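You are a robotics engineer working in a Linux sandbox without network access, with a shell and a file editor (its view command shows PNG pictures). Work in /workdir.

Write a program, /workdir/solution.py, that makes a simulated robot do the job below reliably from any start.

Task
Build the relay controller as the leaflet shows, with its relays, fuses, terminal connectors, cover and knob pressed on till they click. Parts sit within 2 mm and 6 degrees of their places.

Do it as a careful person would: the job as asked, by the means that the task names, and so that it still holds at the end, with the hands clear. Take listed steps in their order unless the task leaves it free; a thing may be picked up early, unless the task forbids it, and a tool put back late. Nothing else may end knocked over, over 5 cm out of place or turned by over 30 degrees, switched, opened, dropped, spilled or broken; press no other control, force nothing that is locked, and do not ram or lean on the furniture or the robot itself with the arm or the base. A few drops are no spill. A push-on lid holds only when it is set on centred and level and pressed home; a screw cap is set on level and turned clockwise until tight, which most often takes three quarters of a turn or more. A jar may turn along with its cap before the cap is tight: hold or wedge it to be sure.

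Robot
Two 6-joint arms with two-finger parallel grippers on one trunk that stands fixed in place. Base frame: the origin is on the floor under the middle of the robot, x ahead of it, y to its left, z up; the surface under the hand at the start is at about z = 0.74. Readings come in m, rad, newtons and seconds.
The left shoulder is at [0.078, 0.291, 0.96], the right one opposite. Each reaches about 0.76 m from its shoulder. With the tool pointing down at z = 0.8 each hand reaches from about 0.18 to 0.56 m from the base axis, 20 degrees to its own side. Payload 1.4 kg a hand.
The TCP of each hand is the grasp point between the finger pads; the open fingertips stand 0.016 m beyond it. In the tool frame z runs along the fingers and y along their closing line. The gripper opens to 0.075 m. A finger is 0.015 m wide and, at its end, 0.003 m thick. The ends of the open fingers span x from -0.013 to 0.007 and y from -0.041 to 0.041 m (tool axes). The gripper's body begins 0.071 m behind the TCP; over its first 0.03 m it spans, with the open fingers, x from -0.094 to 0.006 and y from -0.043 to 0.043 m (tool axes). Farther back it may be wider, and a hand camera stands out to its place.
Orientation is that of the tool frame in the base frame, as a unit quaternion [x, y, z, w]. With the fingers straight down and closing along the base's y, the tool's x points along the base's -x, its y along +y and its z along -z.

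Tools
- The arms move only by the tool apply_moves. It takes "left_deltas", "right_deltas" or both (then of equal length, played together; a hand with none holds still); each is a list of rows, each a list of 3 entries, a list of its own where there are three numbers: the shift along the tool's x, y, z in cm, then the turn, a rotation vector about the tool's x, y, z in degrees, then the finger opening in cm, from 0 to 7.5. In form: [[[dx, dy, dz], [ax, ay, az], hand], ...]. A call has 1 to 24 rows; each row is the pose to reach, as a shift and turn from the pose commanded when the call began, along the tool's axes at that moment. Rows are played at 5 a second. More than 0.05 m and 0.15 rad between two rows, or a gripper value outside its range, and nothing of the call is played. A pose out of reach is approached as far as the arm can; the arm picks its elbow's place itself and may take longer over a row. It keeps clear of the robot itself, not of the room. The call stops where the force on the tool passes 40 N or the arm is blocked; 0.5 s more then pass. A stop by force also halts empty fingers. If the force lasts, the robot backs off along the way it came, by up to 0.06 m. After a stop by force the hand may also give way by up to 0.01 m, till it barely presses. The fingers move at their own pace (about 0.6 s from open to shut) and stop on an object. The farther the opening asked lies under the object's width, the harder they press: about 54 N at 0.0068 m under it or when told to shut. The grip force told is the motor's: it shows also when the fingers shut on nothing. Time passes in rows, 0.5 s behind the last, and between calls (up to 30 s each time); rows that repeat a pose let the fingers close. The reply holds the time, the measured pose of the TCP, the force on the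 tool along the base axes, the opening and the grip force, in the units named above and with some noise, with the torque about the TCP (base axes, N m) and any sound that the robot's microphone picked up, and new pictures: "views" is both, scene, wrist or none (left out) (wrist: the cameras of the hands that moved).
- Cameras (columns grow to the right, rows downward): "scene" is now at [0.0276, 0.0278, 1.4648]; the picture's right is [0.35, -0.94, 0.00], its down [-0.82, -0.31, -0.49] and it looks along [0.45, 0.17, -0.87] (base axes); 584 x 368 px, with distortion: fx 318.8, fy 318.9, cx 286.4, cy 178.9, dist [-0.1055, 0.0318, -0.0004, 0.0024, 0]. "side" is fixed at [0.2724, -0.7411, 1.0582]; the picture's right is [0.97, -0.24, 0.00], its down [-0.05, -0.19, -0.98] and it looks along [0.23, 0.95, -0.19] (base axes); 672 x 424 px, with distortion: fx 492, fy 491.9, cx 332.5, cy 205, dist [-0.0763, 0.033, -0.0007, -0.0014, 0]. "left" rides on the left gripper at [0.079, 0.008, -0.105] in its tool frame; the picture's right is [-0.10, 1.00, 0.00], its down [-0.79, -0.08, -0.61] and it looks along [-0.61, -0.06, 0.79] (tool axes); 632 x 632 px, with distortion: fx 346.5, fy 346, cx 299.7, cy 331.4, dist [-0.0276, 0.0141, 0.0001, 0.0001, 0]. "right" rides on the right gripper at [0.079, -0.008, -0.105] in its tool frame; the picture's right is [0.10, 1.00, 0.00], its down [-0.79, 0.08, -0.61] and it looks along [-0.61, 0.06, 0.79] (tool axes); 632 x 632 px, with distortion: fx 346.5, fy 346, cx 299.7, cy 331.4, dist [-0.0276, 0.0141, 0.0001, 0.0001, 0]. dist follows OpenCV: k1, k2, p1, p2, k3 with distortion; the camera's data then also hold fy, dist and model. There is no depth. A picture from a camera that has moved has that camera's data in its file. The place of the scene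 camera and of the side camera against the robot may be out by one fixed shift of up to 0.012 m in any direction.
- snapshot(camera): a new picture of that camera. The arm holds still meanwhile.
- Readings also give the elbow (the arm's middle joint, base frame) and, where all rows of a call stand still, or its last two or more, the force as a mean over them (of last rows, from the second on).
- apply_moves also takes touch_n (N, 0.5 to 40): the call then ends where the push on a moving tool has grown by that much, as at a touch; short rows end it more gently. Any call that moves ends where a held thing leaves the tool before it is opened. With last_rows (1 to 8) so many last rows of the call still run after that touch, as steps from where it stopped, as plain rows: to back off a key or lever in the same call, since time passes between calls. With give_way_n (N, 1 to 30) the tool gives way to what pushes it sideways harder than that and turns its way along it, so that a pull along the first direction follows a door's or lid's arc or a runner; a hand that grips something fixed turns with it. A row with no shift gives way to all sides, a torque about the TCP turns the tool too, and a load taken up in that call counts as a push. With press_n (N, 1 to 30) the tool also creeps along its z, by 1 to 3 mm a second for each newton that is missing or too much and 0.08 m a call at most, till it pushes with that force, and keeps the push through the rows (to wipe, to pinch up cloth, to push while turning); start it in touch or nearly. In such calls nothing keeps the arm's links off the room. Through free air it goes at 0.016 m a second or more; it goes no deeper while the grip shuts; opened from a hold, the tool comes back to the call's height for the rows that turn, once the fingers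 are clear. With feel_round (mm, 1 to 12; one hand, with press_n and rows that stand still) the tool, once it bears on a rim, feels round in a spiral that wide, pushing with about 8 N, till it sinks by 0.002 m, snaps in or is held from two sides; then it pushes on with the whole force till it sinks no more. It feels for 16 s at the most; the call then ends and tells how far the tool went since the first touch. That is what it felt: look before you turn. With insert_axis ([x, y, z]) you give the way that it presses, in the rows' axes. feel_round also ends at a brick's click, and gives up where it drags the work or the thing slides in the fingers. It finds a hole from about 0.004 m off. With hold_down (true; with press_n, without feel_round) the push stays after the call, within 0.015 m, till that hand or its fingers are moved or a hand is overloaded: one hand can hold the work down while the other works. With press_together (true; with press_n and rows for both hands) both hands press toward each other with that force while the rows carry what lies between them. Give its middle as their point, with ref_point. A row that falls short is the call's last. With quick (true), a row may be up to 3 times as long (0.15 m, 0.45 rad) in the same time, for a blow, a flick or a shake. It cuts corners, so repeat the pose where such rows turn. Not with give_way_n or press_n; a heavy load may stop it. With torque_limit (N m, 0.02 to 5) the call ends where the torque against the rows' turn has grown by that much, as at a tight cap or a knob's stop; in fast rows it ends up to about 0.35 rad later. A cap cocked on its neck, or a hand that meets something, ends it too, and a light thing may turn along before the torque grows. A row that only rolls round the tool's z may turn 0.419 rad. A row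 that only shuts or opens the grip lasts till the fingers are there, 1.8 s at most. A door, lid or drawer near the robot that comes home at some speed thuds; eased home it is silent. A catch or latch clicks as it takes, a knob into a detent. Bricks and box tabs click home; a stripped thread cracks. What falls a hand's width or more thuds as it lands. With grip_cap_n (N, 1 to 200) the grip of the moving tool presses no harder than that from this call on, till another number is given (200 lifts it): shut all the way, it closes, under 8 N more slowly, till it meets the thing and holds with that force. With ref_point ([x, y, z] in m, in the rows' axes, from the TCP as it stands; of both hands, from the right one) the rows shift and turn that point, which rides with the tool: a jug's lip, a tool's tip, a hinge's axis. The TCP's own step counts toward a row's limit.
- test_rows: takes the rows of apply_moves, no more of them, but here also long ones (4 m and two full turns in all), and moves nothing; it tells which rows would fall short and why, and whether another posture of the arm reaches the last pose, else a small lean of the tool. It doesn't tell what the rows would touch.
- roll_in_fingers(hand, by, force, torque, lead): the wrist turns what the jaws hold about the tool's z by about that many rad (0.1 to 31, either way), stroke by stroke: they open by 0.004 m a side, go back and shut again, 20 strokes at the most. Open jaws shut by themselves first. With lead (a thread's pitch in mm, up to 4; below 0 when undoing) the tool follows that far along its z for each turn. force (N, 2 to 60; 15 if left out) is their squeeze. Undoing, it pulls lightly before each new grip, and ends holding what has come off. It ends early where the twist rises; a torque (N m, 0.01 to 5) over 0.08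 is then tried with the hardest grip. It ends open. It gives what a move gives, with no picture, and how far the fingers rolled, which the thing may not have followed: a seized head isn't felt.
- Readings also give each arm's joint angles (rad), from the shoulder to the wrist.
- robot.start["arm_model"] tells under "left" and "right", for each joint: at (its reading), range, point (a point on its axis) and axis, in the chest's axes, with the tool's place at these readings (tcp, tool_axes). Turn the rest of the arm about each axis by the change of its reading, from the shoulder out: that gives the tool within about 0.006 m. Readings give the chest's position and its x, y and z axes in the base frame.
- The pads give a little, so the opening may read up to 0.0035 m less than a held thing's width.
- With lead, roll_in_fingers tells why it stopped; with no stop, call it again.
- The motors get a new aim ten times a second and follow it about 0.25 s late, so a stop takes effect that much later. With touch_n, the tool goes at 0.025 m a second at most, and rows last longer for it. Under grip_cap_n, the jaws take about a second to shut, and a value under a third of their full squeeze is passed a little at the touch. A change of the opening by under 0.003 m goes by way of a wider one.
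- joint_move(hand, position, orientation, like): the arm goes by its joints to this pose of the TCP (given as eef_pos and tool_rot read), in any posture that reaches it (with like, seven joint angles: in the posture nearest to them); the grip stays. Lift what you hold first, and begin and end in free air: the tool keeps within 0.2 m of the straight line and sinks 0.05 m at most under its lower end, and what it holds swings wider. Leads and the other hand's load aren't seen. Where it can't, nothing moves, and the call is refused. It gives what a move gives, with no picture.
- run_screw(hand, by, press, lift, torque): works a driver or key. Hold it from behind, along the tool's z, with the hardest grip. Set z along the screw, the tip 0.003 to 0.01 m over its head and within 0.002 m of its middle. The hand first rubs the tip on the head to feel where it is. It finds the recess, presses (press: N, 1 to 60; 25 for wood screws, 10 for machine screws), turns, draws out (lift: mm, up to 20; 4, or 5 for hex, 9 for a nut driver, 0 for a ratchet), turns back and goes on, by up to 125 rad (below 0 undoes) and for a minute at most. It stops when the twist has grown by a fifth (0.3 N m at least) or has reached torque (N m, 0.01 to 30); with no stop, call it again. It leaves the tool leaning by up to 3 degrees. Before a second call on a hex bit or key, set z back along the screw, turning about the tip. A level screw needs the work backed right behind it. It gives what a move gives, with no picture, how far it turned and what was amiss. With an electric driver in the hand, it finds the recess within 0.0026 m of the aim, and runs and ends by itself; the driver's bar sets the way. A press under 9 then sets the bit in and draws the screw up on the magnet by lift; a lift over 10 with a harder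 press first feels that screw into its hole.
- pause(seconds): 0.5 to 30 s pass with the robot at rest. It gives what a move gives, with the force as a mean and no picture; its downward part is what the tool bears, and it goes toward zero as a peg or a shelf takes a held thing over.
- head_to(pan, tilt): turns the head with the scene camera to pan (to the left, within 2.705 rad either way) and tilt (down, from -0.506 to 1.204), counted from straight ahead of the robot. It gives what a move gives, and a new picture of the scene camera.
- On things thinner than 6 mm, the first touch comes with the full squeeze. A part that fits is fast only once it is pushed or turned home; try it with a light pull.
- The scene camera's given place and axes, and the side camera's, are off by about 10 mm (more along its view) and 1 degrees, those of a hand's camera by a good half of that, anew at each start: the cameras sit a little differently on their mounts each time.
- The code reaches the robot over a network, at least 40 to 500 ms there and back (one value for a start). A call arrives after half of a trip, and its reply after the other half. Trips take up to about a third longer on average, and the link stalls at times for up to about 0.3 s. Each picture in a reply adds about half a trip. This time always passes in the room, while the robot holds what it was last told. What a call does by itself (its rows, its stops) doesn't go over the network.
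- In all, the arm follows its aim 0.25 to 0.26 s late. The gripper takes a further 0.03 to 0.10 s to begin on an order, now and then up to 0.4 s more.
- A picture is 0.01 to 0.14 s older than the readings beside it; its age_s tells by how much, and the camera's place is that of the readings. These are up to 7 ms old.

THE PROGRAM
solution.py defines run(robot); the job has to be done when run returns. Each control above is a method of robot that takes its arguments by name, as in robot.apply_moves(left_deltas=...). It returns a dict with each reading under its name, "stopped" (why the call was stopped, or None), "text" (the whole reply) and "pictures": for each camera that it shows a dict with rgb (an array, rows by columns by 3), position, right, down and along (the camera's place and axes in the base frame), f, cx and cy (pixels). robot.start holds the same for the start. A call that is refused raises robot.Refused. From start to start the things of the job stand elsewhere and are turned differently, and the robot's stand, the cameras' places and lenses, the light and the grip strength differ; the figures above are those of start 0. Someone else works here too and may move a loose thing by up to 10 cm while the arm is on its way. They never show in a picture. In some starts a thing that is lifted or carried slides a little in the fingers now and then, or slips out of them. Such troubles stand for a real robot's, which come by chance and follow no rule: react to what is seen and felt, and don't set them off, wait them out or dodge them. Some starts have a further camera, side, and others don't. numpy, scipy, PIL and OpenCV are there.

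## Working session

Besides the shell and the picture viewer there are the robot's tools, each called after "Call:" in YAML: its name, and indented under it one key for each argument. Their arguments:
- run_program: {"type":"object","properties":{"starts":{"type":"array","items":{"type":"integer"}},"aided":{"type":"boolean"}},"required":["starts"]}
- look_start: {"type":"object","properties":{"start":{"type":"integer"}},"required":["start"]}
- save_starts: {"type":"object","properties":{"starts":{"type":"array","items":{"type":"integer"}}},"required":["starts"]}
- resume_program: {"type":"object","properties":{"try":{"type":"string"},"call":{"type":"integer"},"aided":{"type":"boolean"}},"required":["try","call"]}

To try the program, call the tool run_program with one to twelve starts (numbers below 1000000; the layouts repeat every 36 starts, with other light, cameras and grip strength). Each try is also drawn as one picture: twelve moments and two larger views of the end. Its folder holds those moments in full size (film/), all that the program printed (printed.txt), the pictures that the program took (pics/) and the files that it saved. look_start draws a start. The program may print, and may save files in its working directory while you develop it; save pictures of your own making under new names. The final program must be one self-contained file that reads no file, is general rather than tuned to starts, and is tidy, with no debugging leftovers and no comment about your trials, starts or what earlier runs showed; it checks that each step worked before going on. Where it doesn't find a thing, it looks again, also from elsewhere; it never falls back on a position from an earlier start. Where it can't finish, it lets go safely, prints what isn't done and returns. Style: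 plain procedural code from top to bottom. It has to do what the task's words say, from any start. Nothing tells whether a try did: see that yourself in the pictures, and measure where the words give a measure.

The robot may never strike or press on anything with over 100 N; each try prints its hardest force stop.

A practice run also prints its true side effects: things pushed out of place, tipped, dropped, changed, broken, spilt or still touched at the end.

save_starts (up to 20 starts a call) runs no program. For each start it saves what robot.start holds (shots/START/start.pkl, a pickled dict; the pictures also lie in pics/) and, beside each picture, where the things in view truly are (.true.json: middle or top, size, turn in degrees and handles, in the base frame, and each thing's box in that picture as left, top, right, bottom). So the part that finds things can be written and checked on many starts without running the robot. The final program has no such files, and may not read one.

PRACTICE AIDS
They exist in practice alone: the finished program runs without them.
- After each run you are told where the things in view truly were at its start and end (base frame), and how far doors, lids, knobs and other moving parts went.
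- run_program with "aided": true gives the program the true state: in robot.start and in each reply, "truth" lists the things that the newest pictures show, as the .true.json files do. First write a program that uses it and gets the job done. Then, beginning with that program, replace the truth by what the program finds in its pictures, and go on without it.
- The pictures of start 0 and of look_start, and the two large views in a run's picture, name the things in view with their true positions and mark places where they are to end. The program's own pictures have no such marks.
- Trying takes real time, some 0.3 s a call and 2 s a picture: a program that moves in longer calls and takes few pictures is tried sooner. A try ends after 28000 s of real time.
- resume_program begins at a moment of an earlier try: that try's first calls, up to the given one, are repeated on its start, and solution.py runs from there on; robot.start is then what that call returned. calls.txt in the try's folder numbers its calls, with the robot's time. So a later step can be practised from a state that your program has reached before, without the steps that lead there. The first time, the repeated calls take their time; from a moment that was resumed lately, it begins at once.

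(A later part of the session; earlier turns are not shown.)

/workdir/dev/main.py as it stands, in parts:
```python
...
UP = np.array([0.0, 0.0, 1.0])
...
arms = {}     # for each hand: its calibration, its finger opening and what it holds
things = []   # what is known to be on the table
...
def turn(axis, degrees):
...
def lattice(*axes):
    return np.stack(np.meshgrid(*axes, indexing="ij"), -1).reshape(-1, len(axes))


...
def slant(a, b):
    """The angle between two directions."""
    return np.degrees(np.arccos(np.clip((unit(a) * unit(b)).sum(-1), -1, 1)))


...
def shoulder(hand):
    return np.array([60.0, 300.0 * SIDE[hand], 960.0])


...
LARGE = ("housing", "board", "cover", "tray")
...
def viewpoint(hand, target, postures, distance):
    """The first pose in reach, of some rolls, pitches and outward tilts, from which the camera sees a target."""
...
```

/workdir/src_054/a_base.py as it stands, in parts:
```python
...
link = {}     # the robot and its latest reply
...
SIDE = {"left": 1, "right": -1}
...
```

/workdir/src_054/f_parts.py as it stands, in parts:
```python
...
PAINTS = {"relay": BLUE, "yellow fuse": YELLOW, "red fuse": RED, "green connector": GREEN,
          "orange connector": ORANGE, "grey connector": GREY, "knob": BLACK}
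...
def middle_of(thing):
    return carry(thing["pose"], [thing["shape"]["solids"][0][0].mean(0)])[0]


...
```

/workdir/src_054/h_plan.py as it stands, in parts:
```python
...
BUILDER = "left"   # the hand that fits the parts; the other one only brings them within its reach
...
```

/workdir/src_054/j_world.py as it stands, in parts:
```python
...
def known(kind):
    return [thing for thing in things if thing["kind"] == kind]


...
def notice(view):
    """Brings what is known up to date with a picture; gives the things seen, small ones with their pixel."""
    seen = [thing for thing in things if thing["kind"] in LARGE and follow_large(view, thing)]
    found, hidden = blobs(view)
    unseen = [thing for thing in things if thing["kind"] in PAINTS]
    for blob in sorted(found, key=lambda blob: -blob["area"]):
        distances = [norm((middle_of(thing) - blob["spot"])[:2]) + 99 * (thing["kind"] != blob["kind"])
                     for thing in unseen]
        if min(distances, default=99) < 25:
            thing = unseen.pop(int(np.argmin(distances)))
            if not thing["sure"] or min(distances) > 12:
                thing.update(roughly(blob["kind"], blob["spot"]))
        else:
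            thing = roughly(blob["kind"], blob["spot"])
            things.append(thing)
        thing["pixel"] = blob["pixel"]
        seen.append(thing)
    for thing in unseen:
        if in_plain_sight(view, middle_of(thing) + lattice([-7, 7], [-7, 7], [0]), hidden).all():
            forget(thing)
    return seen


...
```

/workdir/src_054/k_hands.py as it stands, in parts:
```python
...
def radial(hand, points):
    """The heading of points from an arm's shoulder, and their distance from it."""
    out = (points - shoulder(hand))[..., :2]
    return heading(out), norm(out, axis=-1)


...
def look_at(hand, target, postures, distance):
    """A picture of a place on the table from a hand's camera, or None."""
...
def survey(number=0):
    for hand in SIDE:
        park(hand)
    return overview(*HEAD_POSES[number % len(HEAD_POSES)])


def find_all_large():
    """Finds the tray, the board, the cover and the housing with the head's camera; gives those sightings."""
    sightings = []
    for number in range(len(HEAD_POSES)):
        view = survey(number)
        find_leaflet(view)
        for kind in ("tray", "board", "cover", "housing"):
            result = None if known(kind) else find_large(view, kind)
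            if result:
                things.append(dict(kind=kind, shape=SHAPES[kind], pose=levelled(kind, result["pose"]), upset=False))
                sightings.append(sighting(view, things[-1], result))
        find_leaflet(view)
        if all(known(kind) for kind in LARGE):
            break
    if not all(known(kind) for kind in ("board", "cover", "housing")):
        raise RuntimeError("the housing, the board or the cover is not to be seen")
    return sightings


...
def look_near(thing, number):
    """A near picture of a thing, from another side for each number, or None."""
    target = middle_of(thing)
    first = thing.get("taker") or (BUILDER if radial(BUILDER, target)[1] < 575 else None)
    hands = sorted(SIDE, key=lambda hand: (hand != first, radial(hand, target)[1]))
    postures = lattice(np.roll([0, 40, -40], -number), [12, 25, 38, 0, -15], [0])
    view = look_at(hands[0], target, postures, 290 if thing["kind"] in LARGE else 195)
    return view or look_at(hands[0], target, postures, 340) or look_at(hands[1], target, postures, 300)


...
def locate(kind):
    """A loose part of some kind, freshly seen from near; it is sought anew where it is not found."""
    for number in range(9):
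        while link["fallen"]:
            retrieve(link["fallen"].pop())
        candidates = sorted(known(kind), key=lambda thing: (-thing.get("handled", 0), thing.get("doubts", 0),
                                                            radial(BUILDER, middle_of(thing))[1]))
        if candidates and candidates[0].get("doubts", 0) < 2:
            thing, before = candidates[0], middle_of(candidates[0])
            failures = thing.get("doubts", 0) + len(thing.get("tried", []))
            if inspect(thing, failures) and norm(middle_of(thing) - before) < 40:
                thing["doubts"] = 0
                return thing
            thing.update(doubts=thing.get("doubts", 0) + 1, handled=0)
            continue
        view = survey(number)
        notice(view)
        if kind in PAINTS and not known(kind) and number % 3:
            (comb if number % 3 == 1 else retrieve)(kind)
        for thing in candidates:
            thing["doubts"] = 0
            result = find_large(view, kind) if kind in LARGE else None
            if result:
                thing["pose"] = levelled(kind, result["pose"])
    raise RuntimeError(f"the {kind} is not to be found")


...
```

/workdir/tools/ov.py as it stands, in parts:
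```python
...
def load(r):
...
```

```bash
cd /workdir && cat tools/pics.py | head -30; ls runs/054_start317/ ; ls runs/054_start317/pics | tail -50 | tr '\n' ' '; echo; tail -75 runs/054_start317/calls.txt | cut -c1-110 | grep -v apply_moves
```

```text
import sys,cv2,numpy as np,glob
run=sys.argv[1];ims=[]
for n in sys.argv[2:]:
    f=sorted(glob.glob(f'/workdir/runs/{run}/pics/{int(n):03d}_*.png'))[0]
    im=cv2.imread(f)
    if 'scene' not in f: im=im[::-1,::-1].copy()
    im=cv2.resize(im,(400,400*im.shape[0]//im.shape[1]),interpolation=cv2.INTER_AREA);c=np.zeros((400,400,3),np.uint8);c[:im.shape[0]]=im
    cv2.putText(c,n,(5,20),0,.7,(0,255,255),2);ims.append(c)
while len(ims)%4: ims.append(ims[0]*0)
cv2.imwrite('/workdir/v.png',np.vstack([np.hstack(ims[i:i+4]) for i in range(0,len(ims),4)]))
calls.txt
film
film.png
pics
printed.txt
solution.py
263_left.json 263_left.png 271_left.json 271_left.png 275_left.json 275_left.png 283_left.json 283_left.png 287_left.json 287_left.png 294_left.json 294_left.png 299_right.json 299_right.png 304_right.json 304_right.png 311_right.json 311_right.png 324_left.json 324_left.png 328_left.json 328_left.png 336_left.json 336_left.png 339_left.json 339_left.png 347_left.json 347_left.png 351_left.json 351_left.png 358_left.json 358_left.png 363_right.json 363_right.png 369_left.json 369_left.png 373_right.json 373_right.png 378_left.json 378_left.png 383_right.json 383_right.png 388_left.json 388_left.png 392_right.json 392_right.png 397_left.json 397_left.png 401_right.json 401_right.png 
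279 642.4 s snapshot
283 653.1 s snapshot
290 667.4 s snapshot
293 673.7 s snapshot
301 688.0 s snapshot
305 695.2 s snapshot
311 706.8 s snapshot
316 721.4 s snapshot
321 736.9 s snapshot
325 751.4 s snapshot
330 767.0 s snapshot
334 781.4 s snapshot
339 797.4 s snapshot
343 811.9 s snapshot
347 826.0 s snapshot
351 840.8 s snapshot
```

View /workdir/runs/054_start317/film.png

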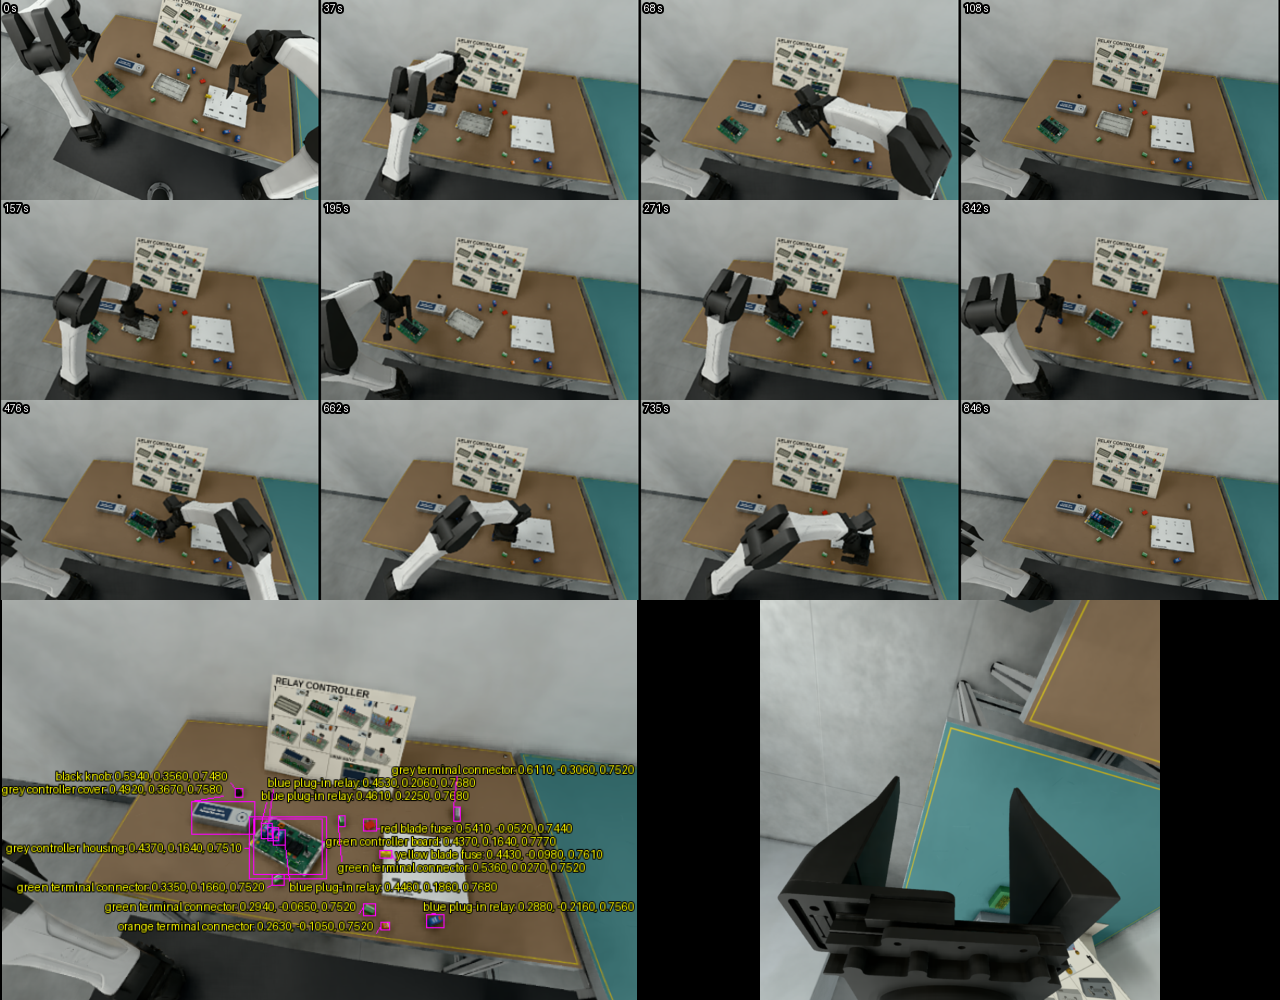

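```bash
cd /workdir && python tools/pics.py 054_start317 358 363 369 373 378 383 388 392 397 401 299 304; tail -52 runs/054_start317/calls.txt | cut -c1-100 | tr '\n' ';'
```

```text
301 688.0 s snapshot;302 690.2 s apply_moves;303 692.7 s apply_moves;304 694.7 s apply_moves;305 695.2 s snapshot;306 698.2 s apply_moves;307 700.2 s apply_moves;308 702.6 s apply_moves;309 704.4 s apply_moves;310 706.4 s apply_moves;311 706.8 s snapshot;312 709.1 s apply_moves;313 715.1 s apply_moves;314 716.8 s apply_moves;315 721.0 s apply_moves;316 721.4 s snapshot;317 726.3 s apply_moves;318 732.1 s apply_moves;319 735.1 s apply_moves;320 736.5 s apply_moves;321 736.9 s snapshot;322 743.7 s apply_moves;323 746.8 s apply_moves;324 750.9 s apply_moves;325 751.4 s snapshot;326 756.3 s apply_moves;327 762.1 s apply_moves;328 765.3 s apply_moves;329 766.6 s apply_moves;330 767.0 s snapshot;331 773.8 s apply_moves;332 776.7 s apply_moves;333 780.9 s apply_moves;334 781.4 s snapshot;335 786.3 s apply_moves;336 792.3 s apply_moves;337 795.6 s apply_moves;338 797.0 s apply_moves;339 797.4 s snapshot;340 804.2 s apply_moves;341 807.3 s apply_moves;342 811.5 s apply_moves;343 811.9 s snapshot;344 816.8 s apply_moves;345 822.7 s apply_moves;346 825.6 s apply_moves;347 826.0 s snapshot;348 832.8 s apply_moves;349 836.0 s apply_moves;350 840.3 s apply_moves;351 840.8 s snapshot;352 845.6 s apply_moves;
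```

View /workdir/v.png

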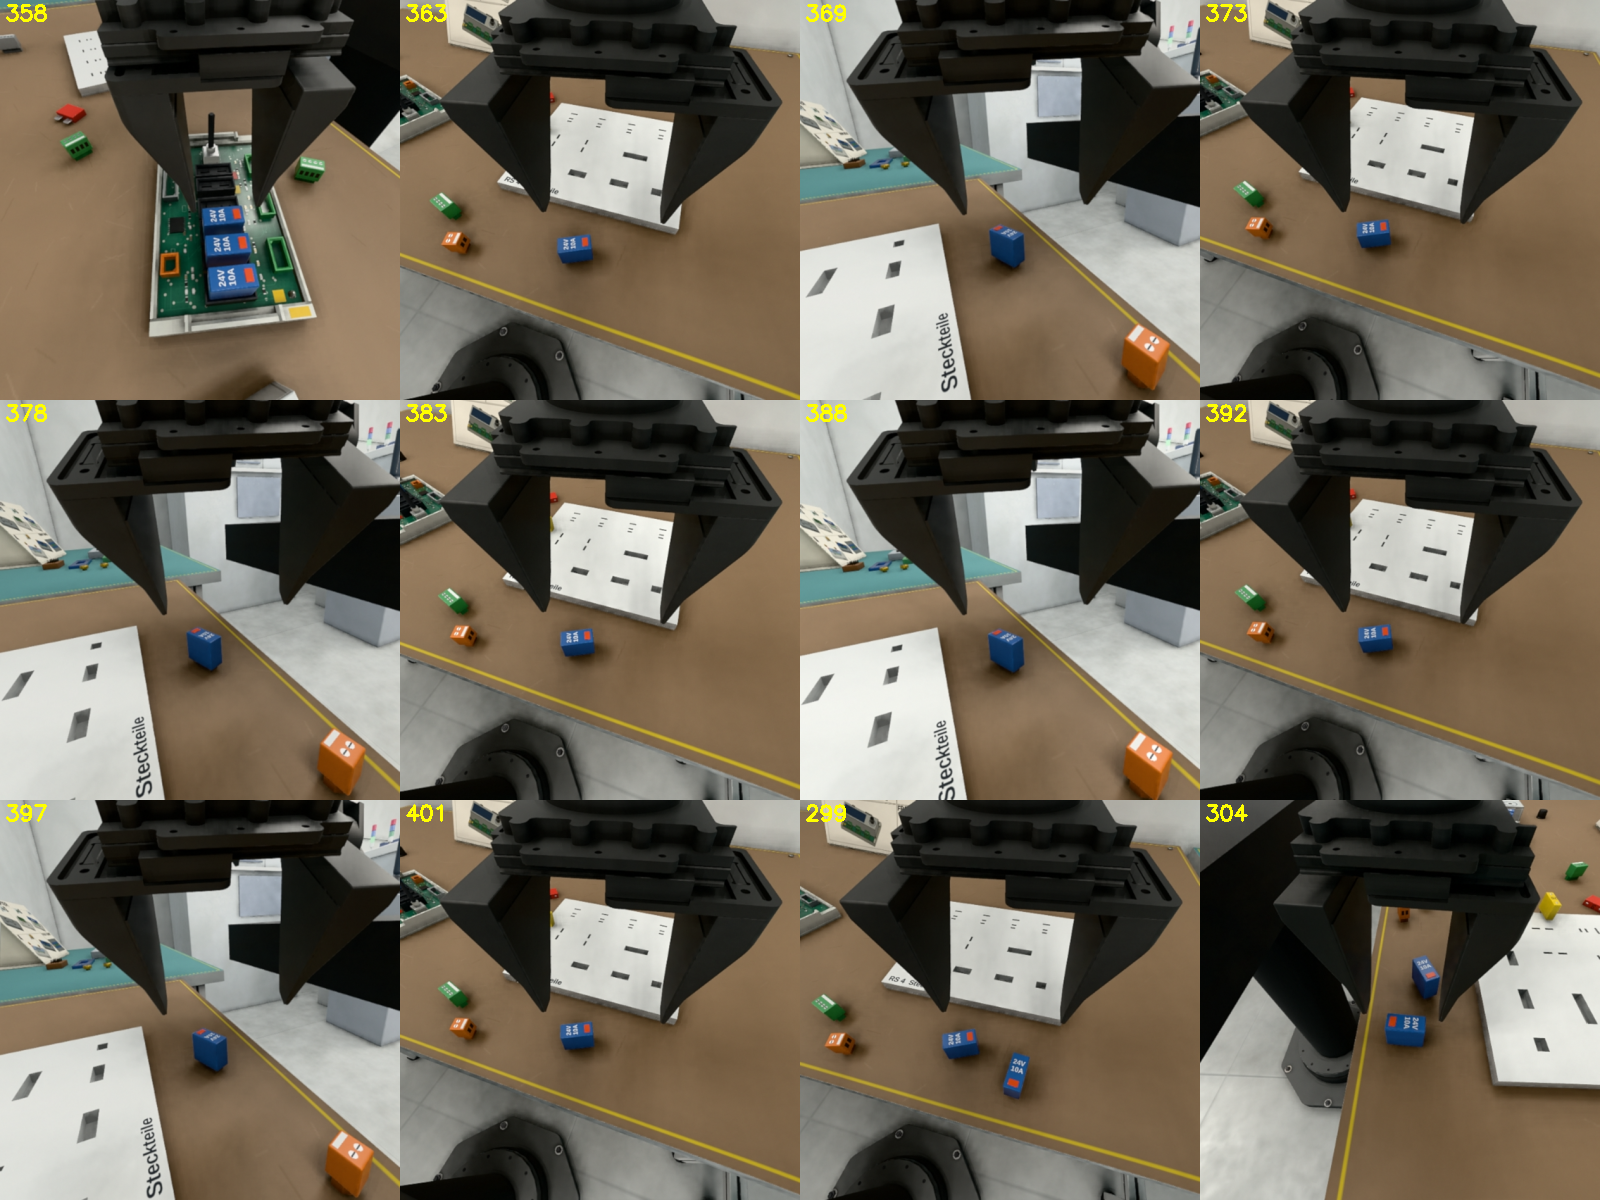

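```bash
cd /workdir && cat devsol.py && cp devsol.py solution.py && sed -n 1,200p dev/wrap.py | head -120
```

```text
import sys; sys.path.insert(0,'/workdir/dev')
import wrap
def run(robot): wrap.run(robot)
"""Development wrapper: logs what dev/main.py does, keeps fits for overlays and states for resuming."""
import os
os.environ['OMP_NUM_THREADS']=os.environ['OPENBLAS_NUM_THREADS']='1'
import sys,pickle,time,traceback,copy
sys.path[:0]=['/workdir/dev','/workdir/tools']
import numpy as np,cv2
cv2.setNumThreads(1)
import main as M
from main import *
np.set_printoptions(precision=1,suppress=True,linewidth=200)
S=dict(n=0,depth=0,log=None,fits=None,shapes={},truth=None,views=0)
def log(*a):
    S['log'].write(f"{S['n']:4d} {link['reply']['clock'] if 'reply' in link else 0:6.1f} "+'  '*S['depth']+' '.join(map(str,a))+'\n');S['log'].flush()
def P(T):
    T=np.asarray(T);r=rest_of(T);k=[i for i in range(6) if np.allclose(RESTS[i],r)][0]
    return f"({T[0,3]:.1f},{T[1,3]:.1f},{T[2,3]:.1f} y{heading((T@inv(r))[:2,0]):.1f}"+(f" rest{k}" if k else '')+(f" t{slant(T[2,:3],r[2,:3]):.1f}" if slant(T[2,:3],r[2,:3])>.05 else '')+")"
def name(shape):
    for k,s in SHAPES.items():
        if s is shape: return k
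    return 'unit' if len(shape['solids'])>20 else f"shape{len(shape['solids'])}"
def short(v):
        if 'kind' in v and 'pose' in v: return f"<{v['kind']} {P(v['pose'])}>"
        if 'image' in v: return f"view{v.get('n')}"
        if 'solids' in v: return name(v)
        if 'share' in v: return f"share {v['share']:.2f} "+(P(v['pose']) if 'pose' in v else '')
        if 'grip' in v and 'target' in v: return f"[{v['hand']} w{v['width']} grip{untwist(inv(DOWN)@v['grip'])[3:]}@{v['grip'][:3,3]} ->{P(v['target'])} cost 0 goal {v['goal']} margins {v['margins']}]"
        return 'dict'
    if isinstance(v,np.ndarray):
        return P(v) if v.shape==(4,4) else str(v) if v.size<=12 else f'array{v.shape}'
    if isinstance(v,(list,tuple)): return '['+' '.join(short(x) for x in v)+']' if len(v)<7 else f'list{len(v)}'
    if isinstance(v,float): return f'{v:.2f}'
    return str(v)
class Proxy:
    def __init__(s,r): s._r=r;s.start=r.start;s.Refused=r.Refused
    def __getattr__(s,k):
        f=getattr(s._r,k)
        def call(**kw):
            h=[x[:-7] for x in kw if x.endswith('_deltas')]
            load=h and arms[h[0]]['load']
            j=load and S.get('drop') and not load.get('dropped') and S['drop'](load,h[0],kw[h[0]+'_deltas'])
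            if j:
                load['dropped']=True;rows=kw[h[0]+'_deltas']
                rows=rows[:j]+[[a,b,min(7.5,opening(h[0])/10+2)] for a,b,_ in rows[j:j+2]]
                call(**{h[0]+'_deltas':rows});r=call(**{h[0]+'_deltas':[[[0,0,0],[0,0,0],0]]*4})
                log('!! DROPTEST',load['kind'],np.array(r[h[0]+'_eef_pos'])*1000);return dict(r,stopped='dropped')
            S['n']+=1
            try: r=f(**kw)
            except s.Refused as e: log('REFUSED',k,e);raise
            h=[x[:-7] for x in kw if x.endswith('_deltas')]
            odd={a:b for a,b in r.items() if b and (a in('stopped','heard') or 'reach' in a)}
            if h:
                F=np.array(r[h[0]+'_force'])
                S['calls'].write(f"{S['n']} {r['clock']:.1f} {h[0]} rows {len(kw[h[0]+'_deltas'])} F{F} gap {r[h[0]+'_finger_gap']*1000:.1f} pos {np.array(r[h[0]+'_eef_pos'])*1000} {odd or ''}\n");S['calls'].flush()
            if odd: log('!!',odd,np.array(r[h[0]+'_force']) if h else '')
            if r.get('truth') and r.get('pictures'): S['truth']=r['truth']
            return r
        return call
def traced(n,enter=False,args=True,extra=None):
    f=getattr(M,n)
    def g(*a,**k):
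        t=time.process_time();txt=' '.join(short(x) for x in a) if args is True else ' '.join(short(a[i]) for i in args if i<len(a))
        if enter: log(n,txt);S['depth']+=1
        try: r=f(*a,**k)
        finally: S['depth']-=enter
        dt=time.process_time()-t
        log(('=' if enter else n+' '+txt+' ->'),short(r),extra(r,*a) if extra else '',f'[{dt:.1f}s]' if dt>1.5 and not enter else '')
        return r
    setattr(M,n,g)
def keep(tag,view,shape,pose,share):
    if id(shape) not in S['shapes']: S['shapes'][id(shape)]=shape;pickle.dump(('shape',id(shape),shape),S['fits'])
    pickle.dump(('fit',view['n'],tag,id(shape),pose,share),S['fits']);S['fits'].flush()
def numbered(n):
    f=getattr(M,n)
    def g(*a):
        v=f(*a);v['n']=S['n']
        pickle.dump(('view',S['n'],{k:x for k,x in v.items() if k not in('image','tint','labels','screens')},opening(v['hand']) if v['hand'] else 0,S['truth']),S['fits']);S['fits'].flush();S['truth']=None
        return v
    setattr(M,n,g)
def kept(n,shape_at=1):
    f=getattr(M,n)
    def g(*a,**k):
        S['inside']=S.get('inside',0)+1
        try: r=f(*a,**k)
        finally: S['inside']-=1
        b=r[0] if isinstance(r,list) else r;sh=a[shape_at];sh=SHAPES[sh] if isinstance(sh,str) else sh
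        if not S['inside']:
            keep(n,a[0],sh,b['pose'],b['share'])
            log(' ',n,f"view{a[0]['n']}",name(sh),short(b),untwist(inv(a[2])@b['pose']) if n in('fit','refit') else [f"{x['merit']:.2f}" for x in r[:3]] if isinstance(r,list) else '')
        return r
    setattr(M,n,g)
def checkpoint(n):
    f=getattr(M,n)
    def g(*a):
        pickle.dump((arms,things,{k:v for k,v in link.items() if k not in('robot','reply')},S['done'],{id(s):k for k,s in SHAPES.items()},[id(t['shape']) for t in things]),open(f"state{S['n']}.pkl",'wb'))
        log('CHECKPOINT',S['n']);r=f(*a);S['done']+=n=='mount'
        return r
    setattr(M,n,g)
def setup():
    S.update(log=open('log.txt','w'),calls=open('moves.txt','w'),fits=open('fits.pkl','wb'),done=0)
    numbered('look');numbered('overview')
    for n in('fit','refit','best_fit','identify'): kept(n)
    for n,a in TRACE_ENTER.items():
        if hasattr(M,n): traced(n,True,a)
    for n,a in TRACE.items():
        if hasattr(M,n): traced(n,False,a)
    traced('solve_calibration',False,(),lambda r,*a:' '.join(f"{h} {arms[h]['offset']} {untwist(inv(arms[h]['stated eye'])@arms[h]['eye'])}" for h in SIDE)+f" head {untwist(link['head'])}")
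    traced('notice',False,(0,),lambda r,*a:'| '+', '.join(f"{t['kind'][:8]}{'' if t.get('sure',1) else '?'}({middle_of(t)[0]:.0f},{middle_of(t)[1]:.0f})" for t in things) if not a[0]['hand'] else '')
    checkpoint('mount');checkpoint('place_housing')
TRACE_ENTER=dict(retrieve=True,lift_off=True,work_loose=(),touch_tray=(),make_sure=(),get_ready=(),approach=(),press=(),hover=(),place_housing=(),mount=(0,),locate=True,inspect=True,take=(0,),set_down=True,insert=(0,),engage=(0,),push_home=(0,),clear_away=(0,),withdraw=())
TRACE=dict(find_on=(0,),plan=(0,),held_misfit=(),seated_lift=(),lost=True,let_go=(),find_fingers=True,yellow_end=(),best_sites=())
def run(robot,resume=None,then=None,drop=None):
    setup();S.update(drop=drop,rng=np.random.default_rng(int(abs(robot.start['left_eef_pos'][0])*1e4)));robot=Proxy(robot)
    if resume:
        folder,n=resume;S['n']=n;a,t,l,done,names,ids=pickle.load(open(f'/workdir/runs/{folder}/state{n}.pkl','rb'))
        for x,i in zip(t,ids):
            if i in names: x['shape']=SHAPES[names[i]]
            x.setdefault('upset',False)
        def begin(robot):
            arms.update(a);things[:]=t;link.update(l,robot=robot,reply=robot.pause(seconds=0.5))
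```

Call:
run_program:
  starts: [317]
  aided: true

```text
start 317: the program ran to its end; ended at 809 s after 332 calls; force stops 0; side effects: none; picture: runs/055_start317/film.png
truly, at the start (base frame, m): grey controller housing middle [0.441, 0.105, 0.751], turned -98.0 degrees; green controller board middle [0.356, 0.436, 0.768], turned -114.0 degrees; blue plug-in relay middle [0.541, 0.091, 0.756], turned -71.0 degrees; blue plug-in relay middle [0.583, 0.01, 0.756], turned -66.0 degrees; blue plug-in relay middle [0.288, -0.216, 0.756], turned 25.0 degrees; blue plug-in relay middle [0.273, -0.271, 0.756], turned -94.0 degrees; yellow blade fuse middle [0.443, -0.098, 0.761], turned 180.0 degrees; red blade fuse middle [0.541, -0.052, 0.744], turned -142.0 degrees; green terminal connector middle [0.335, 0.166, 0.752], turned 138.0 degrees; green terminal connector middle [0.294, -0.065, 0.752], turned 71.0 degrees; green terminal connector middle [0.536, 0.027, 0.752], turned -161.0 degrees; orange terminal connector middle [0.263, -0.105, 0.752], turned -164.0 degrees; grey terminal connector middle [0.611, -0.306, 0.752], turned 173.0 degrees; grey controller cover middle [0.492, 0.367, 0.758], turned -93.0 degrees; black knob middle [0.594, 0.356, 0.748], turned -36.0 degrees; white parts tray middle [0.43, -0.2, 0.746], turned -90.0 degrees
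truly, at the end (base frame, m): grey controller housing middle [0.436, 0.166, 0.751], turned -111.0 degrees; green controller board middle [0.436, 0.167, 0.777], turned -111.0 degrees; blue plug-in relay middle [0.459, 0.228, 0.768], turned -111.0 degrees; blue plug-in relay middle [0.452, 0.209, 0.768], turned -112.0 degrees; blue plug-in relay middle [0.288, -0.216, 0.756], turned 25.0 degrees; blue plug-in relay middle [0.444, 0.189, 0.768], turned -112.0 degrees; yellow blade fuse middle [0.443, -0.098, 0.761], turned 180.0 degrees; red blade fuse middle [0.541, -0.052, 0.744], turned -142.0 degrees; green terminal connector middle [0.335, 0.166, 0.752], turned 138.0 degrees; green terminal connector middle [0.294, -0.065, 0.752], turned 71.0 degrees; green terminal connector middle [0.536, 0.027, 0.752], turned -161.0 degrees; orange terminal connector middle [0.263, -0.105, 0.752], turned -164.0 degrees; grey terminal connector middle [0.611, -0.306, 0.752], turned 173.0 degrees; grey controller cover middle [0.492, 0.367, 0.758], turned -93.0 degrees; black knob middle [0.594, 0.356, 0.748], turned -36.0 degrees
fitted: board
fitted: relay
fitted: relay
fitted: relay
stopped because the relay is not to be found; not fitted: relay, yellow fuse, red fuse, green connector, green connector, green connector, grey connector, orange connector, cover, knob
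calls 332 clock 808.8 cpu 47
```

```bash
cd /workdir && cp final_054.py solution.py; grep -n solve_calib runs/055_start317/log.txt | tail -1 | cut -c1-300; tail -48 runs/055_start317/log.txt | cut -c1-190; grep "notice view" runs/055_start317/log.txt | grep '|' | tail -1 | cut -c1-600
```

```text
42:  38   98.8   solve_calibration  -> None left [-1.4 -0.7  1.6  1.1 -0.7  3.5] [ 8.9 -0.5  1.4  0.6  0.4  0.1] right [ 0.3 -0.3  0.8 -0.3 -0.5 -2.1] [-2.3  3.5 -2.6  0.  -0.4 -0.5] head [-3.  -5.   8.6 -0.6 -1.4 -0.7] 
 293  670.5     inspect <relay (283.7,-248.7,740.0 y0.0)> 0
 298  685.3         fit view298 tray share 0.84 (424.2,-196.8,739.9 y91.1 t0.8) [ 0.7 -0.1 -0.1 -0.8 -0.1  0.1]
 298  685.3       notice view298 -> [<tray (424.2,-196.8,740.0 y91.1)> <relay (284.0,-212.6,740.0 y0.0)> <orange connector (255.0,-104.6,740.0 y0.0)> <green connector (284.3,-64.3,740.0 y0.0
 298  685.3         identify view298 relay share 0.98 (282.9,-215.5,737.9 y26.4 t0.1) ['9.34', '8.33', '8.29']
 298  685.3     = False  
 298  685.3     inspect <relay (282.8,-215.5,740.0 y26.4)> 0
 302  699.5         fit view302 tray share 0.41 (426.3,-197.9,740.9 y90.6 t0.6) [-1.1 -2.1  0.9 -0.5  0.2 -0.5]
 302  699.5       notice view302 -> [<grey connector (421.1,-335.0,740.0 y0.0)> <relay (274.7,-252.4,740.0 y0.0)> <orange connector (251.1,-114.3,740.0 y0.0)>]  
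 302  699.5         identify view302 relay share 0.27 (279.0,-239.6,778.6 y-139.1 rest5 t1.0) ['7.07', '6.89', '6.85']
 302  699.5     = False  
 302  699.5     inspect <relay (274.7,-252.4,740.0 y0.0)> 0
 306  714.1         fit view306 tray share 0.78 (424.1,-197.2,739.7 y91.1 t0.9) [-0.3  0.1 -0.3 -0.8 -0.1 -0. ]
 306  714.1       notice view306 -> [<tray (424.1,-197.2,740.0 y91.1)> <relay (284.2,-213.1,740.0 y0.0)> <orange connector (254.8,-105.2,740.0 y0.0)> <green connector (284.5,-64.8,740.0 y0.0
 306  714.1         identify view306 relay share 0.98 (282.8,-215.8,738.0 y26.4 t0.2) ['9.30', '8.26', '8.17']
 306  714.1     = False  
 306  714.1     inspect <relay (282.7,-215.8,740.0 y26.4)> 0
 311  730.0         fit view311 tray share 0.31 (424.6,-198.4,740.9 y90.4 t0.2) [-1.2 -0.5  0.9  0.1  0.2 -0.7]
 311  730.0       notice view311 -> [<grey connector (419.9,-336.2,740.0 y0.0)> <relay (272.1,-253.6,740.0 y0.0)> <orange connector (249.9,-114.3,740.0 y0.0)>]  
 311  730.0         identify view311 relay share 0.26 (277.5,-238.7,779.6 y-138.6 rest5 t0.8) ['7.01', '6.83', '6.82']
 311  730.0     = False  
 311  730.0     inspect <relay (272.1,-253.6,740.0 y0.0)> 0
 315  744.6         fit view315 tray share 0.77 (424.0,-196.5,739.9 y91.2 t1.0) [ 0.6  0.1 -0.1 -1.  -0.1  0.1]
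 315  744.6       notice view315 -> [<tray (424.0,-196.5,740.0 y91.2)> <relay (284.1,-212.7,740.0 y0.0)> <orange connector (254.6,-104.6,740.0 y0.0)> <green connector (284.3,-64.3,740.0 y0.0
 315  744.6         identify view315 relay share 0.98 (282.7,-215.4,737.9 y26.2 t0.3) ['9.15', '8.10', '8.09']
 315  744.6     = False  
 315  744.6     inspect <relay (282.6,-215.3,740.0 y26.2)> 0
 319  759.2         fit view319 tray share 0.30 (426.0,-196.9,740.3 y90.6 t0.1) [-0.4 -2.   0.3  0.1  0.1 -0.6]
 319  759.2       notice view319 -> [<grey connector (420.9,-333.3,740.0 y0.0)> <relay (274.7,-250.3,740.0 y0.0)> <orange connector (248.7,-116.0,740.0 y0.0)>]  
 319  759.2         identify view319 relay share 0.29 (279.1,-238.0,778.8 y39.9 rest5 t0.5) ['7.22', '7.19', '6.90']
 319  759.2     = False  
 319  759.2     inspect <relay (274.7,-250.3,740.0 y0.0)> 0
 323  773.9         fit view323 tray share 0.79 (423.9,-196.6,739.9 y91.2 t0.9) [-0.   0.1 -0.1 -0.9 -0.2  0. ]
 323  773.9       notice view323 -> [<tray (423.9,-196.6,740.0 y91.2)> <relay (284.0,-212.8,740.0 y0.0)> <orange connector (254.4,-104.4,740.0 y0.0)> <green connector (284.0,-64.5,740.0 y0.0
 323  773.9         identify view323 relay share 0.98 (282.4,-215.5,738.3 y26.3 t0.2) ['9.36', '8.35', '8.28']
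 323  773.9     = False  
 323  773.9     inspect <relay (282.4,-215.5,740.0 y26.3)> 0
 327  788.1         fit view327 tray share 0.41 (426.7,-197.1,740.5 y90.6 t0.1) [-0.6 -2.7  0.5  0.   0.1 -0.6]
 327  788.1       notice view327 -> [<grey connector (421.3,-334.2,740.0 y0.0)> <relay (275.1,-251.3,740.0 y0.0)> <orange connector (250.6,-114.7,740.0 y0.0)>]  
 327  788.1         identify view327 relay share 0.26 (279.4,-238.8,778.6 y44.3 rest5 t0.4) ['7.12', '7.09', '6.85']
 327  788.1     = False  
 327  788.1     inspect <relay (275.1,-251.3,740.0 y0.0)> 0
 331  803.3         fit view331 tray share 0.79 (424.0,-196.5,740.0 y91.2 t0.9) [ 0.1 -0.1 -0.  -0.9 -0.1 -0.1]
 331  803.3       notice view331 -> [<tray (424.0,-196.5,740.0 y91.2)> <relay (284.2,-212.6,740.0 y0.0)> <orange connector (254.5,-104.3,740.0 y0.0)> <green connector (284.3,-64.3,740.0 y0.0
 331  803.3         identify view331 relay share 0.98 (282.8,-215.3,738.1 y26.2 t0.3) ['9.29', '8.25', '8.22']
 331  803.3     = False  
 331  803.3 withdraw 
 332  808.8 = None  
 332  808.8 END cpu 47
  41  110.6   notice view41 -> list16 | tray(424,-196), board(341,438), cover(479,371), housing(433,108), leaflet(748,118), red fuse?(525,-48), grey con?(606,-305), relay?(272,-272), relay?(284,-214), relay?(577,17), yellow f?(441,-93), green co?(324,168), knob?(572,353), green co?(528,30), green co?(286,-63), orange c?(255,-101), relay?(547,100) 
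```

```bash
cd /workdir && python - <<'EOF'
p='src/k_hands.py'
s=open(p).read()
old='''    """A near picture of a thing, from another side for each number, or None."""
    target = middle_of(thing)
    first = thing.get("taker") or (BUILDER if radial(BUILDER, target)[1] < 575 else None)
    hands = sorted(SIDE, key=lambda hand: (hand != first, radial(hand, target)[1]))
'''
new='''    """A near picture of a thing, from another side for each number and at times with the other hand, or None."""
    target = middle_of(thing)
    first = thing.get("taker") or (BUILDER if radial(BUILDER, target)[1] < 575 else None)
    hands = sorted(SIDE, key=lambda hand: (hand != first and number % 4 < 2, radial(hand, target)[1]))
'''
assert old in s; s=s.replace(old,new)
old='''    for number in range(9):
        while link["fallen"]:'''
new='''    for number in range(12):
        while link["fallen"]:'''
assert old in s; s=s.replace(old,new)
old='''            failures = thing.get("doubts", 0) + len(thing.get("tried", []))
'''
new='''            failures = max(number, thing.get("doubts", 0)) + len(thing.get("tried", []))
'''
assert old in s; s=s.replace(old,new)
old='''        view = survey(number)
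        notice(view)
        if kind in PAINTS and not known(kind) and number % 3:'''
new='''        view = survey(number + number // 3)
        notice(view)
        if kind in PAINTS and not known(kind) and number % 3:'''
assert old in s; s=s.replace(old,new)
open(p,'w').write(s)
p='src/j_world.py'
s=open(p).read()
old='if min(distances, default=99) < 25:'
assert old in s; s=s.replace(old,'if min(distances, default=99) < 45:')
open(p,'w').write(s)
EOF
./build.sh; grep -n "relay" runs/055_start317/log.txt | grep -E "notice|inspect" | sed -E 's/<(tray|board|cover|housing|green|orange|grey|red|yellow|knob)[^>]*>//g' | cut -c1-200 | head -20
```

```text
47:  41  110.6   notice view41 -> list16 | tray(424,-196), board(341,438), cover(479,371), housing(433,108), leaflet(748,118), red fuse?(525,-48), grey con?(606,-305), relay?(272,-272), relay?(284,-21
134: 108  249.3     inspect <relay (542.3,90.3,740.0 y0.0)> 0
135: 111  256.4       notice view111 -> [<relay (543.0,88.8,740.0 y0.0)> <relay (588.5,4.4,740.0 y0.0)>   ]  
150: 129  300.3     inspect <relay (391.0,394.0,740.0 y-90.0)> 0
152: 132  304.3       notice view132 -> [ <relay (391.0,394.0,740.0 y-90.0)> ]  
191: 162  366.4     inspect <relay (283.9,-214.3,740.0 y0.0)> 0
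193: 166  376.4       notice view166 -> [<relay (266.2,-275.4,740.0 y0.0)>  ]  
196: 166  376.4     inspect <relay (281.3,-228.5,740.0 y27.2)> 0
198: 168  379.7       notice view168 -> [<relay (266.3,-272.4,740.0 y0.0)>  ]  
201: 168  379.7     inspect <relay (282.1,-225.5,740.0 y25.9)> 0
203: 170  383.1       notice view170 -> [<relay (267.5,-273.4,740.0 y0.0)>  ]  
206: 170  383.1     inspect <relay (588.5,4.4,740.0 y0.0)> 0
207: 173  390.5       notice view173 -> [<relay (589.7,6.8,740.0 y0.0)>   ]  
221: 197  452.3     inspect <relay (343.0,58.0,740.0 y30.0)> 0
263: 234  533.8     inspect <relay (278.4,-262.0,740.0 y0.0)> 0
265: 239  548.3       notice view239 -> [ <relay (283.8,-212.7,740.0 y0.0)> <relay (271.2,-270.7,740.0 y0.0)>  ]  
279: 256  590.9     inspect <relay (379.0,-2.0,740.0 y-90.0)> 0
282: 262  607.0       notice view262 -> [<relay (283.7,-248.7,740.0 y0.0)> <relay (379.0,-2.0,740.0 y-90.0)>    ]  
321: 293  670.5     inspect <relay (283.7,-248.7,740.0 y0.0)> 0
323: 298  685.3       notice view298 -> [ <relay (284.0,-212.6,740.0 y0.0)>  ]  
```

```bash
cd /workdir && sed -n 190,206p runs/055_start317/log.txt | cut -c1-220; cat tools/ov.py | head -40
```

```text
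 162  366.4   locate relay
 162  366.4     inspect <relay (283.9,-214.3,740.0 y0.0)> 0
 166  376.4         fit view166 tray share 0.10 (427.9,-201.0,740.6 y87.9 t0.2) [-0.8  0.9  0.6  0.1  0.1 -2.8]
 166  376.4       notice view166 -> [<relay (266.2,-275.4,740.0 y0.0)> <grey connector (426.2,-337.9,740.0 y0.0)> <orange connector (249.4,-114.4,740.0 y0.0)>]  
 166  376.4         identify view166 relay share 0.58 (281.0,-229.4,750.1 y27.2 t2.9) ['6.38', '5.36', '5.27']
 166  376.4     = False  
 166  376.4     inspect <relay (281.3,-228.5,740.0 y27.2)> 0
 168  379.7         fit view168 tray share 0.11 (428.7,-200.6,740.3 y87.6 t0.2) [-0.4  0.1  0.3  0.2  0.  -3.1]
 168  379.7       notice view168 -> [<relay (266.3,-272.4,740.0 y0.0)> <grey connector (413.0,-335.7,740.0 y0.0)> <orange connector (245.5,-118.0,740.0 y0.0)>]  
 168  379.7         identify view168 relay share 0.80 (282.0,-226.5,751.7 y25.9 t3.1) ['6.51', '5.32', '5.03']
 168  379.7     = False  
 168  379.7     inspect <relay (282.1,-225.5,740.0 y25.9)> 0
 170  383.1         fit view170 tray share 0.31 (425.8,-200.2,740.0 y90.5) [ 0.   3.   0.   0.   0.  -0.2]
 170  383.1       notice view170 -> [<relay (267.5,-273.4,740.0 y0.0)> <grey connector (413.8,-336.8,740.0 y0.0)> <orange connector (245.9,-116.5,740.0 y0.0)>]  
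 170  383.1         identify view170 relay share 0.33 (280.7,-232.0,748.9 y32.7 t0.6) ['5.93', '5.48', '5.12']
 170  383.1     = False  
 170  383.1     inspect <relay (588.5,4.4,740.0 y0.0)> 0
"""ov.py RUN view[:full] ... : overlays of the fits made in those views -> v.png"""
import sys,glob,pickle,json; sys.path[:0]=['/workdir/dev','/workdir/tools']
from main import *
import main as M
def folder(r): return sorted(glob.glob(f'/workdir/runs/{r}*'))[0]
def load(r):
    f=open(folder(r)+'/fits.pkl','rb');views={};shapes={};fits={}
    while True:
        try: x=pickle.load(f)
        except Exception: break
        if x[0]=='shape': shapes[x[1]]=x[2]
        elif x[0]=='view': views[x[1]]=x[2:]
        else: fits.setdefault(x[1],[]).append((x[2],shapes[x[3]],x[4],x[5]))
    return views,fits
def picture(r,views,n):
    v=dict(views[n][0]);cam=v['hand'] or 'scene'
    fs=[f for f in sorted(glob.glob(folder(r)+f'/pics/*_{cam}.png'))]
    ns=[k for k in views if (views[k][0]['hand'] or 'scene')==cam]
    off=OFF.setdefault((r,cam),1 if fs[0].split('/')[-1].startswith('000') else 0)
    path=fs[ns.index(n)+off]
    if v['hand']:
        want=carry(forward(cam,v['stated']),[(79,8*SIDE[cam],-105)])[0];c=fs[ns.index(n)+off:][:25]
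        d=np.array([norm(np.array(json.load(open(f[:-3]+'json'))['position'])*1000-want) for f in c]);path=c[int(np.argmax(d<d.min()+.3))]
    rgb=cv2.imread(path)[:,:,::-1].copy()
    v['image']=balanced(rgb);v['tint']=tint(v['image']);v['labels']=sort_colours(v['tint']);v['rgb']=rgb
    v['screens']=[(shape_of(finger_solids(views[n][1])+[PALM]),v['tool'])] if v['hand'] else []
    return v
OFF={};POS={}
def draw(view,bodies,s=2,box=None,pad=25,others=()):
    im=np.clip(view['image'],0,255).astype(np.uint8)[:,:,::-1]
    if box is None:
        uv=project(view,carry(bodies[0][1],bodies[0][0]['corners']));box=np.r_[np.clip(uv.min(0)-pad,0,view['size']-20),np.clip(uv.max(0)+pad,20,view['size'])].astype(int)
    s=s or 560/max(box[2]-box[0],box[3]-box[1])
    lo=np.array(box[:2]);im=cv2.resize(im[box[1]:box[3],box[0]:box[2]],None,fx=s,fy=s,interpolation=cv2.INTER_CUBIC)
    for i,(sh,T) in enumerate(bodies):
        for p in expected_edges(view,sh,T,[b for b in bodies if b[0] is not sh]+list(others))[1]:
            cv2.circle(im,tuple((((p-lo+.5)*s-.5)*8).astype(int)),6,[(0,255,255),(255,0,255),(255,255,0)][i%3],-1,cv2.LINE_AA,3)
    return im
def sheet(ims,n,size):
    o=[]
```

```bash
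cd /workdir && cat > /tmp/t.py <<'EOF'
import sys;sys.path[:0]=['/workdir/dev','/workdir/tools']
from main import *
import json,pickle
a,t,l,*_=pickle.load(open(sorted(__import__('glob').glob('/workdir/runs/055_start317/state*.pkl'))[0],'rb'))
arms.update(a);link.update(l)
for h in SIDE: arms[h]['offset']=np.zeros(6);arms[h]['load']=None
things[:]=[x for x in t if x['kind'] in LARGE]
for r in range(440,740,20):
    tg=shoulder('left')+turn(Z,-40)[:3,0]*r;tg[2]=752
    out=[]
    for n in range(3):
        ps=lattice(np.roll([0,40,-40],-n),[12,25,38,0,-15],[0])
        for d in (195,340):
            p=viewpoint('left',tg,ps,d)
            if p is not None: break
        if p is None: out.append('none');continue
        cam=(p@arms['left']['eye'])[:3,3]
        out.append(f"tilt {slant(p[:3,2],-UP):.0f} ray {slant(tg-cam,-UP):.0f} d {norm(tg-cam):.0f}")
    print(r,out)
EOF
python /tmp/t.py
```

```text
440 ['tilt 12 ray 31 d 200', 'tilt 12 ray 31 d 200', 'tilt 12 ray 31 d 200']
460 ['tilt 12 ray 31 d 200', 'tilt 12 ray 31 d 200', 'tilt 12 ray 31 d 200']
480 ['tilt 12 ray 31 d 200', 'tilt 12 ray 31 d 200', 'tilt 12 ray 31 d 200']
500 ['tilt 12 ray 31 d 200', 'tilt 12 ray 31 d 200', 'tilt 12 ray 31 d 200']
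520 ['tilt 25 ray 44 d 201', 'tilt 25 ray 44 d 201', 'tilt 12 ray 31 d 200']
540 ['tilt 25 ray 44 d 201', 'tilt 25 ray 44 d 201', 'tilt 25 ray 44 d 201']
560 ['tilt 25 ray 44 d 201', 'tilt 25 ray 44 d 201', 'tilt 25 ray 44 d 201']
580 ['tilt 25 ray 44 d 201', 'tilt 38 ray 55 d 203', 'tilt 25 ray 44 d 201']
600 ['tilt 38 ray 55 d 203', 'tilt 38 ray 55 d 203', 'tilt 38 ray 55 d 203']
620 ['tilt 38 ray 55 d 203', 'tilt 38 ray 55 d 203', 'tilt 38 ray 55 d 203']
640 ['tilt 38 ray 55 d 203', 'tilt 38 ray 55 d 203', 'tilt 38 ray 55 d 203']
660 ['tilt 38 ray 55 d 203', 'tilt 38 ray 55 d 203', 'tilt 38 ray 55 d 203']
680 ['tilt 38 ray 58 d 340', 'tilt 38 ray 58 d 340', 'tilt 38 ray 58 d 340']
700 ['tilt 38 ray 58 d 340', 'tilt 38 ray 58 d 340', 'tilt 38 ray 58 d 340']
720 ['tilt 38 ray 58 d 340', 'tilt 38 ray 58 d 340', 'tilt 38 ray 58 d 340']
```

```bash
cd /workdir && python - <<'EOF'
p='src/k_hands.py'
s=open(p).read()
old=s[s.index('    target = middle_of(thing)\n    first = thing.get("taker")'):s.index('    return view or look_at(hands[0], target, postures, 340)')]
new='''    target, distance = middle_of(thing), 290 if thing["kind"] in LARGE else 195
    steep = viewpoint(BUILDER, target, lattice([0], [12, 25, 0, -15], [0]), distance) is not None
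    first = thing.get("taker") or (BUILDER if steep and radial(BUILDER, target)[1] < 575 else None)
    hands = sorted(SIDE, key=lambda hand: (hand != first and number % 4 < 2, radial(hand, target)[1]))
    postures = lattice(np.roll([0, 40, -40], -number), [12, 25, 38, 0, -15], [0])
    view = look_at(hands[0], target, postures, distance)
'''
s=s.replace(old,new)
open(p,'w').write(s)
EOF
./build.sh; cp devsol.py solution.py
```

```text
(no output)
```

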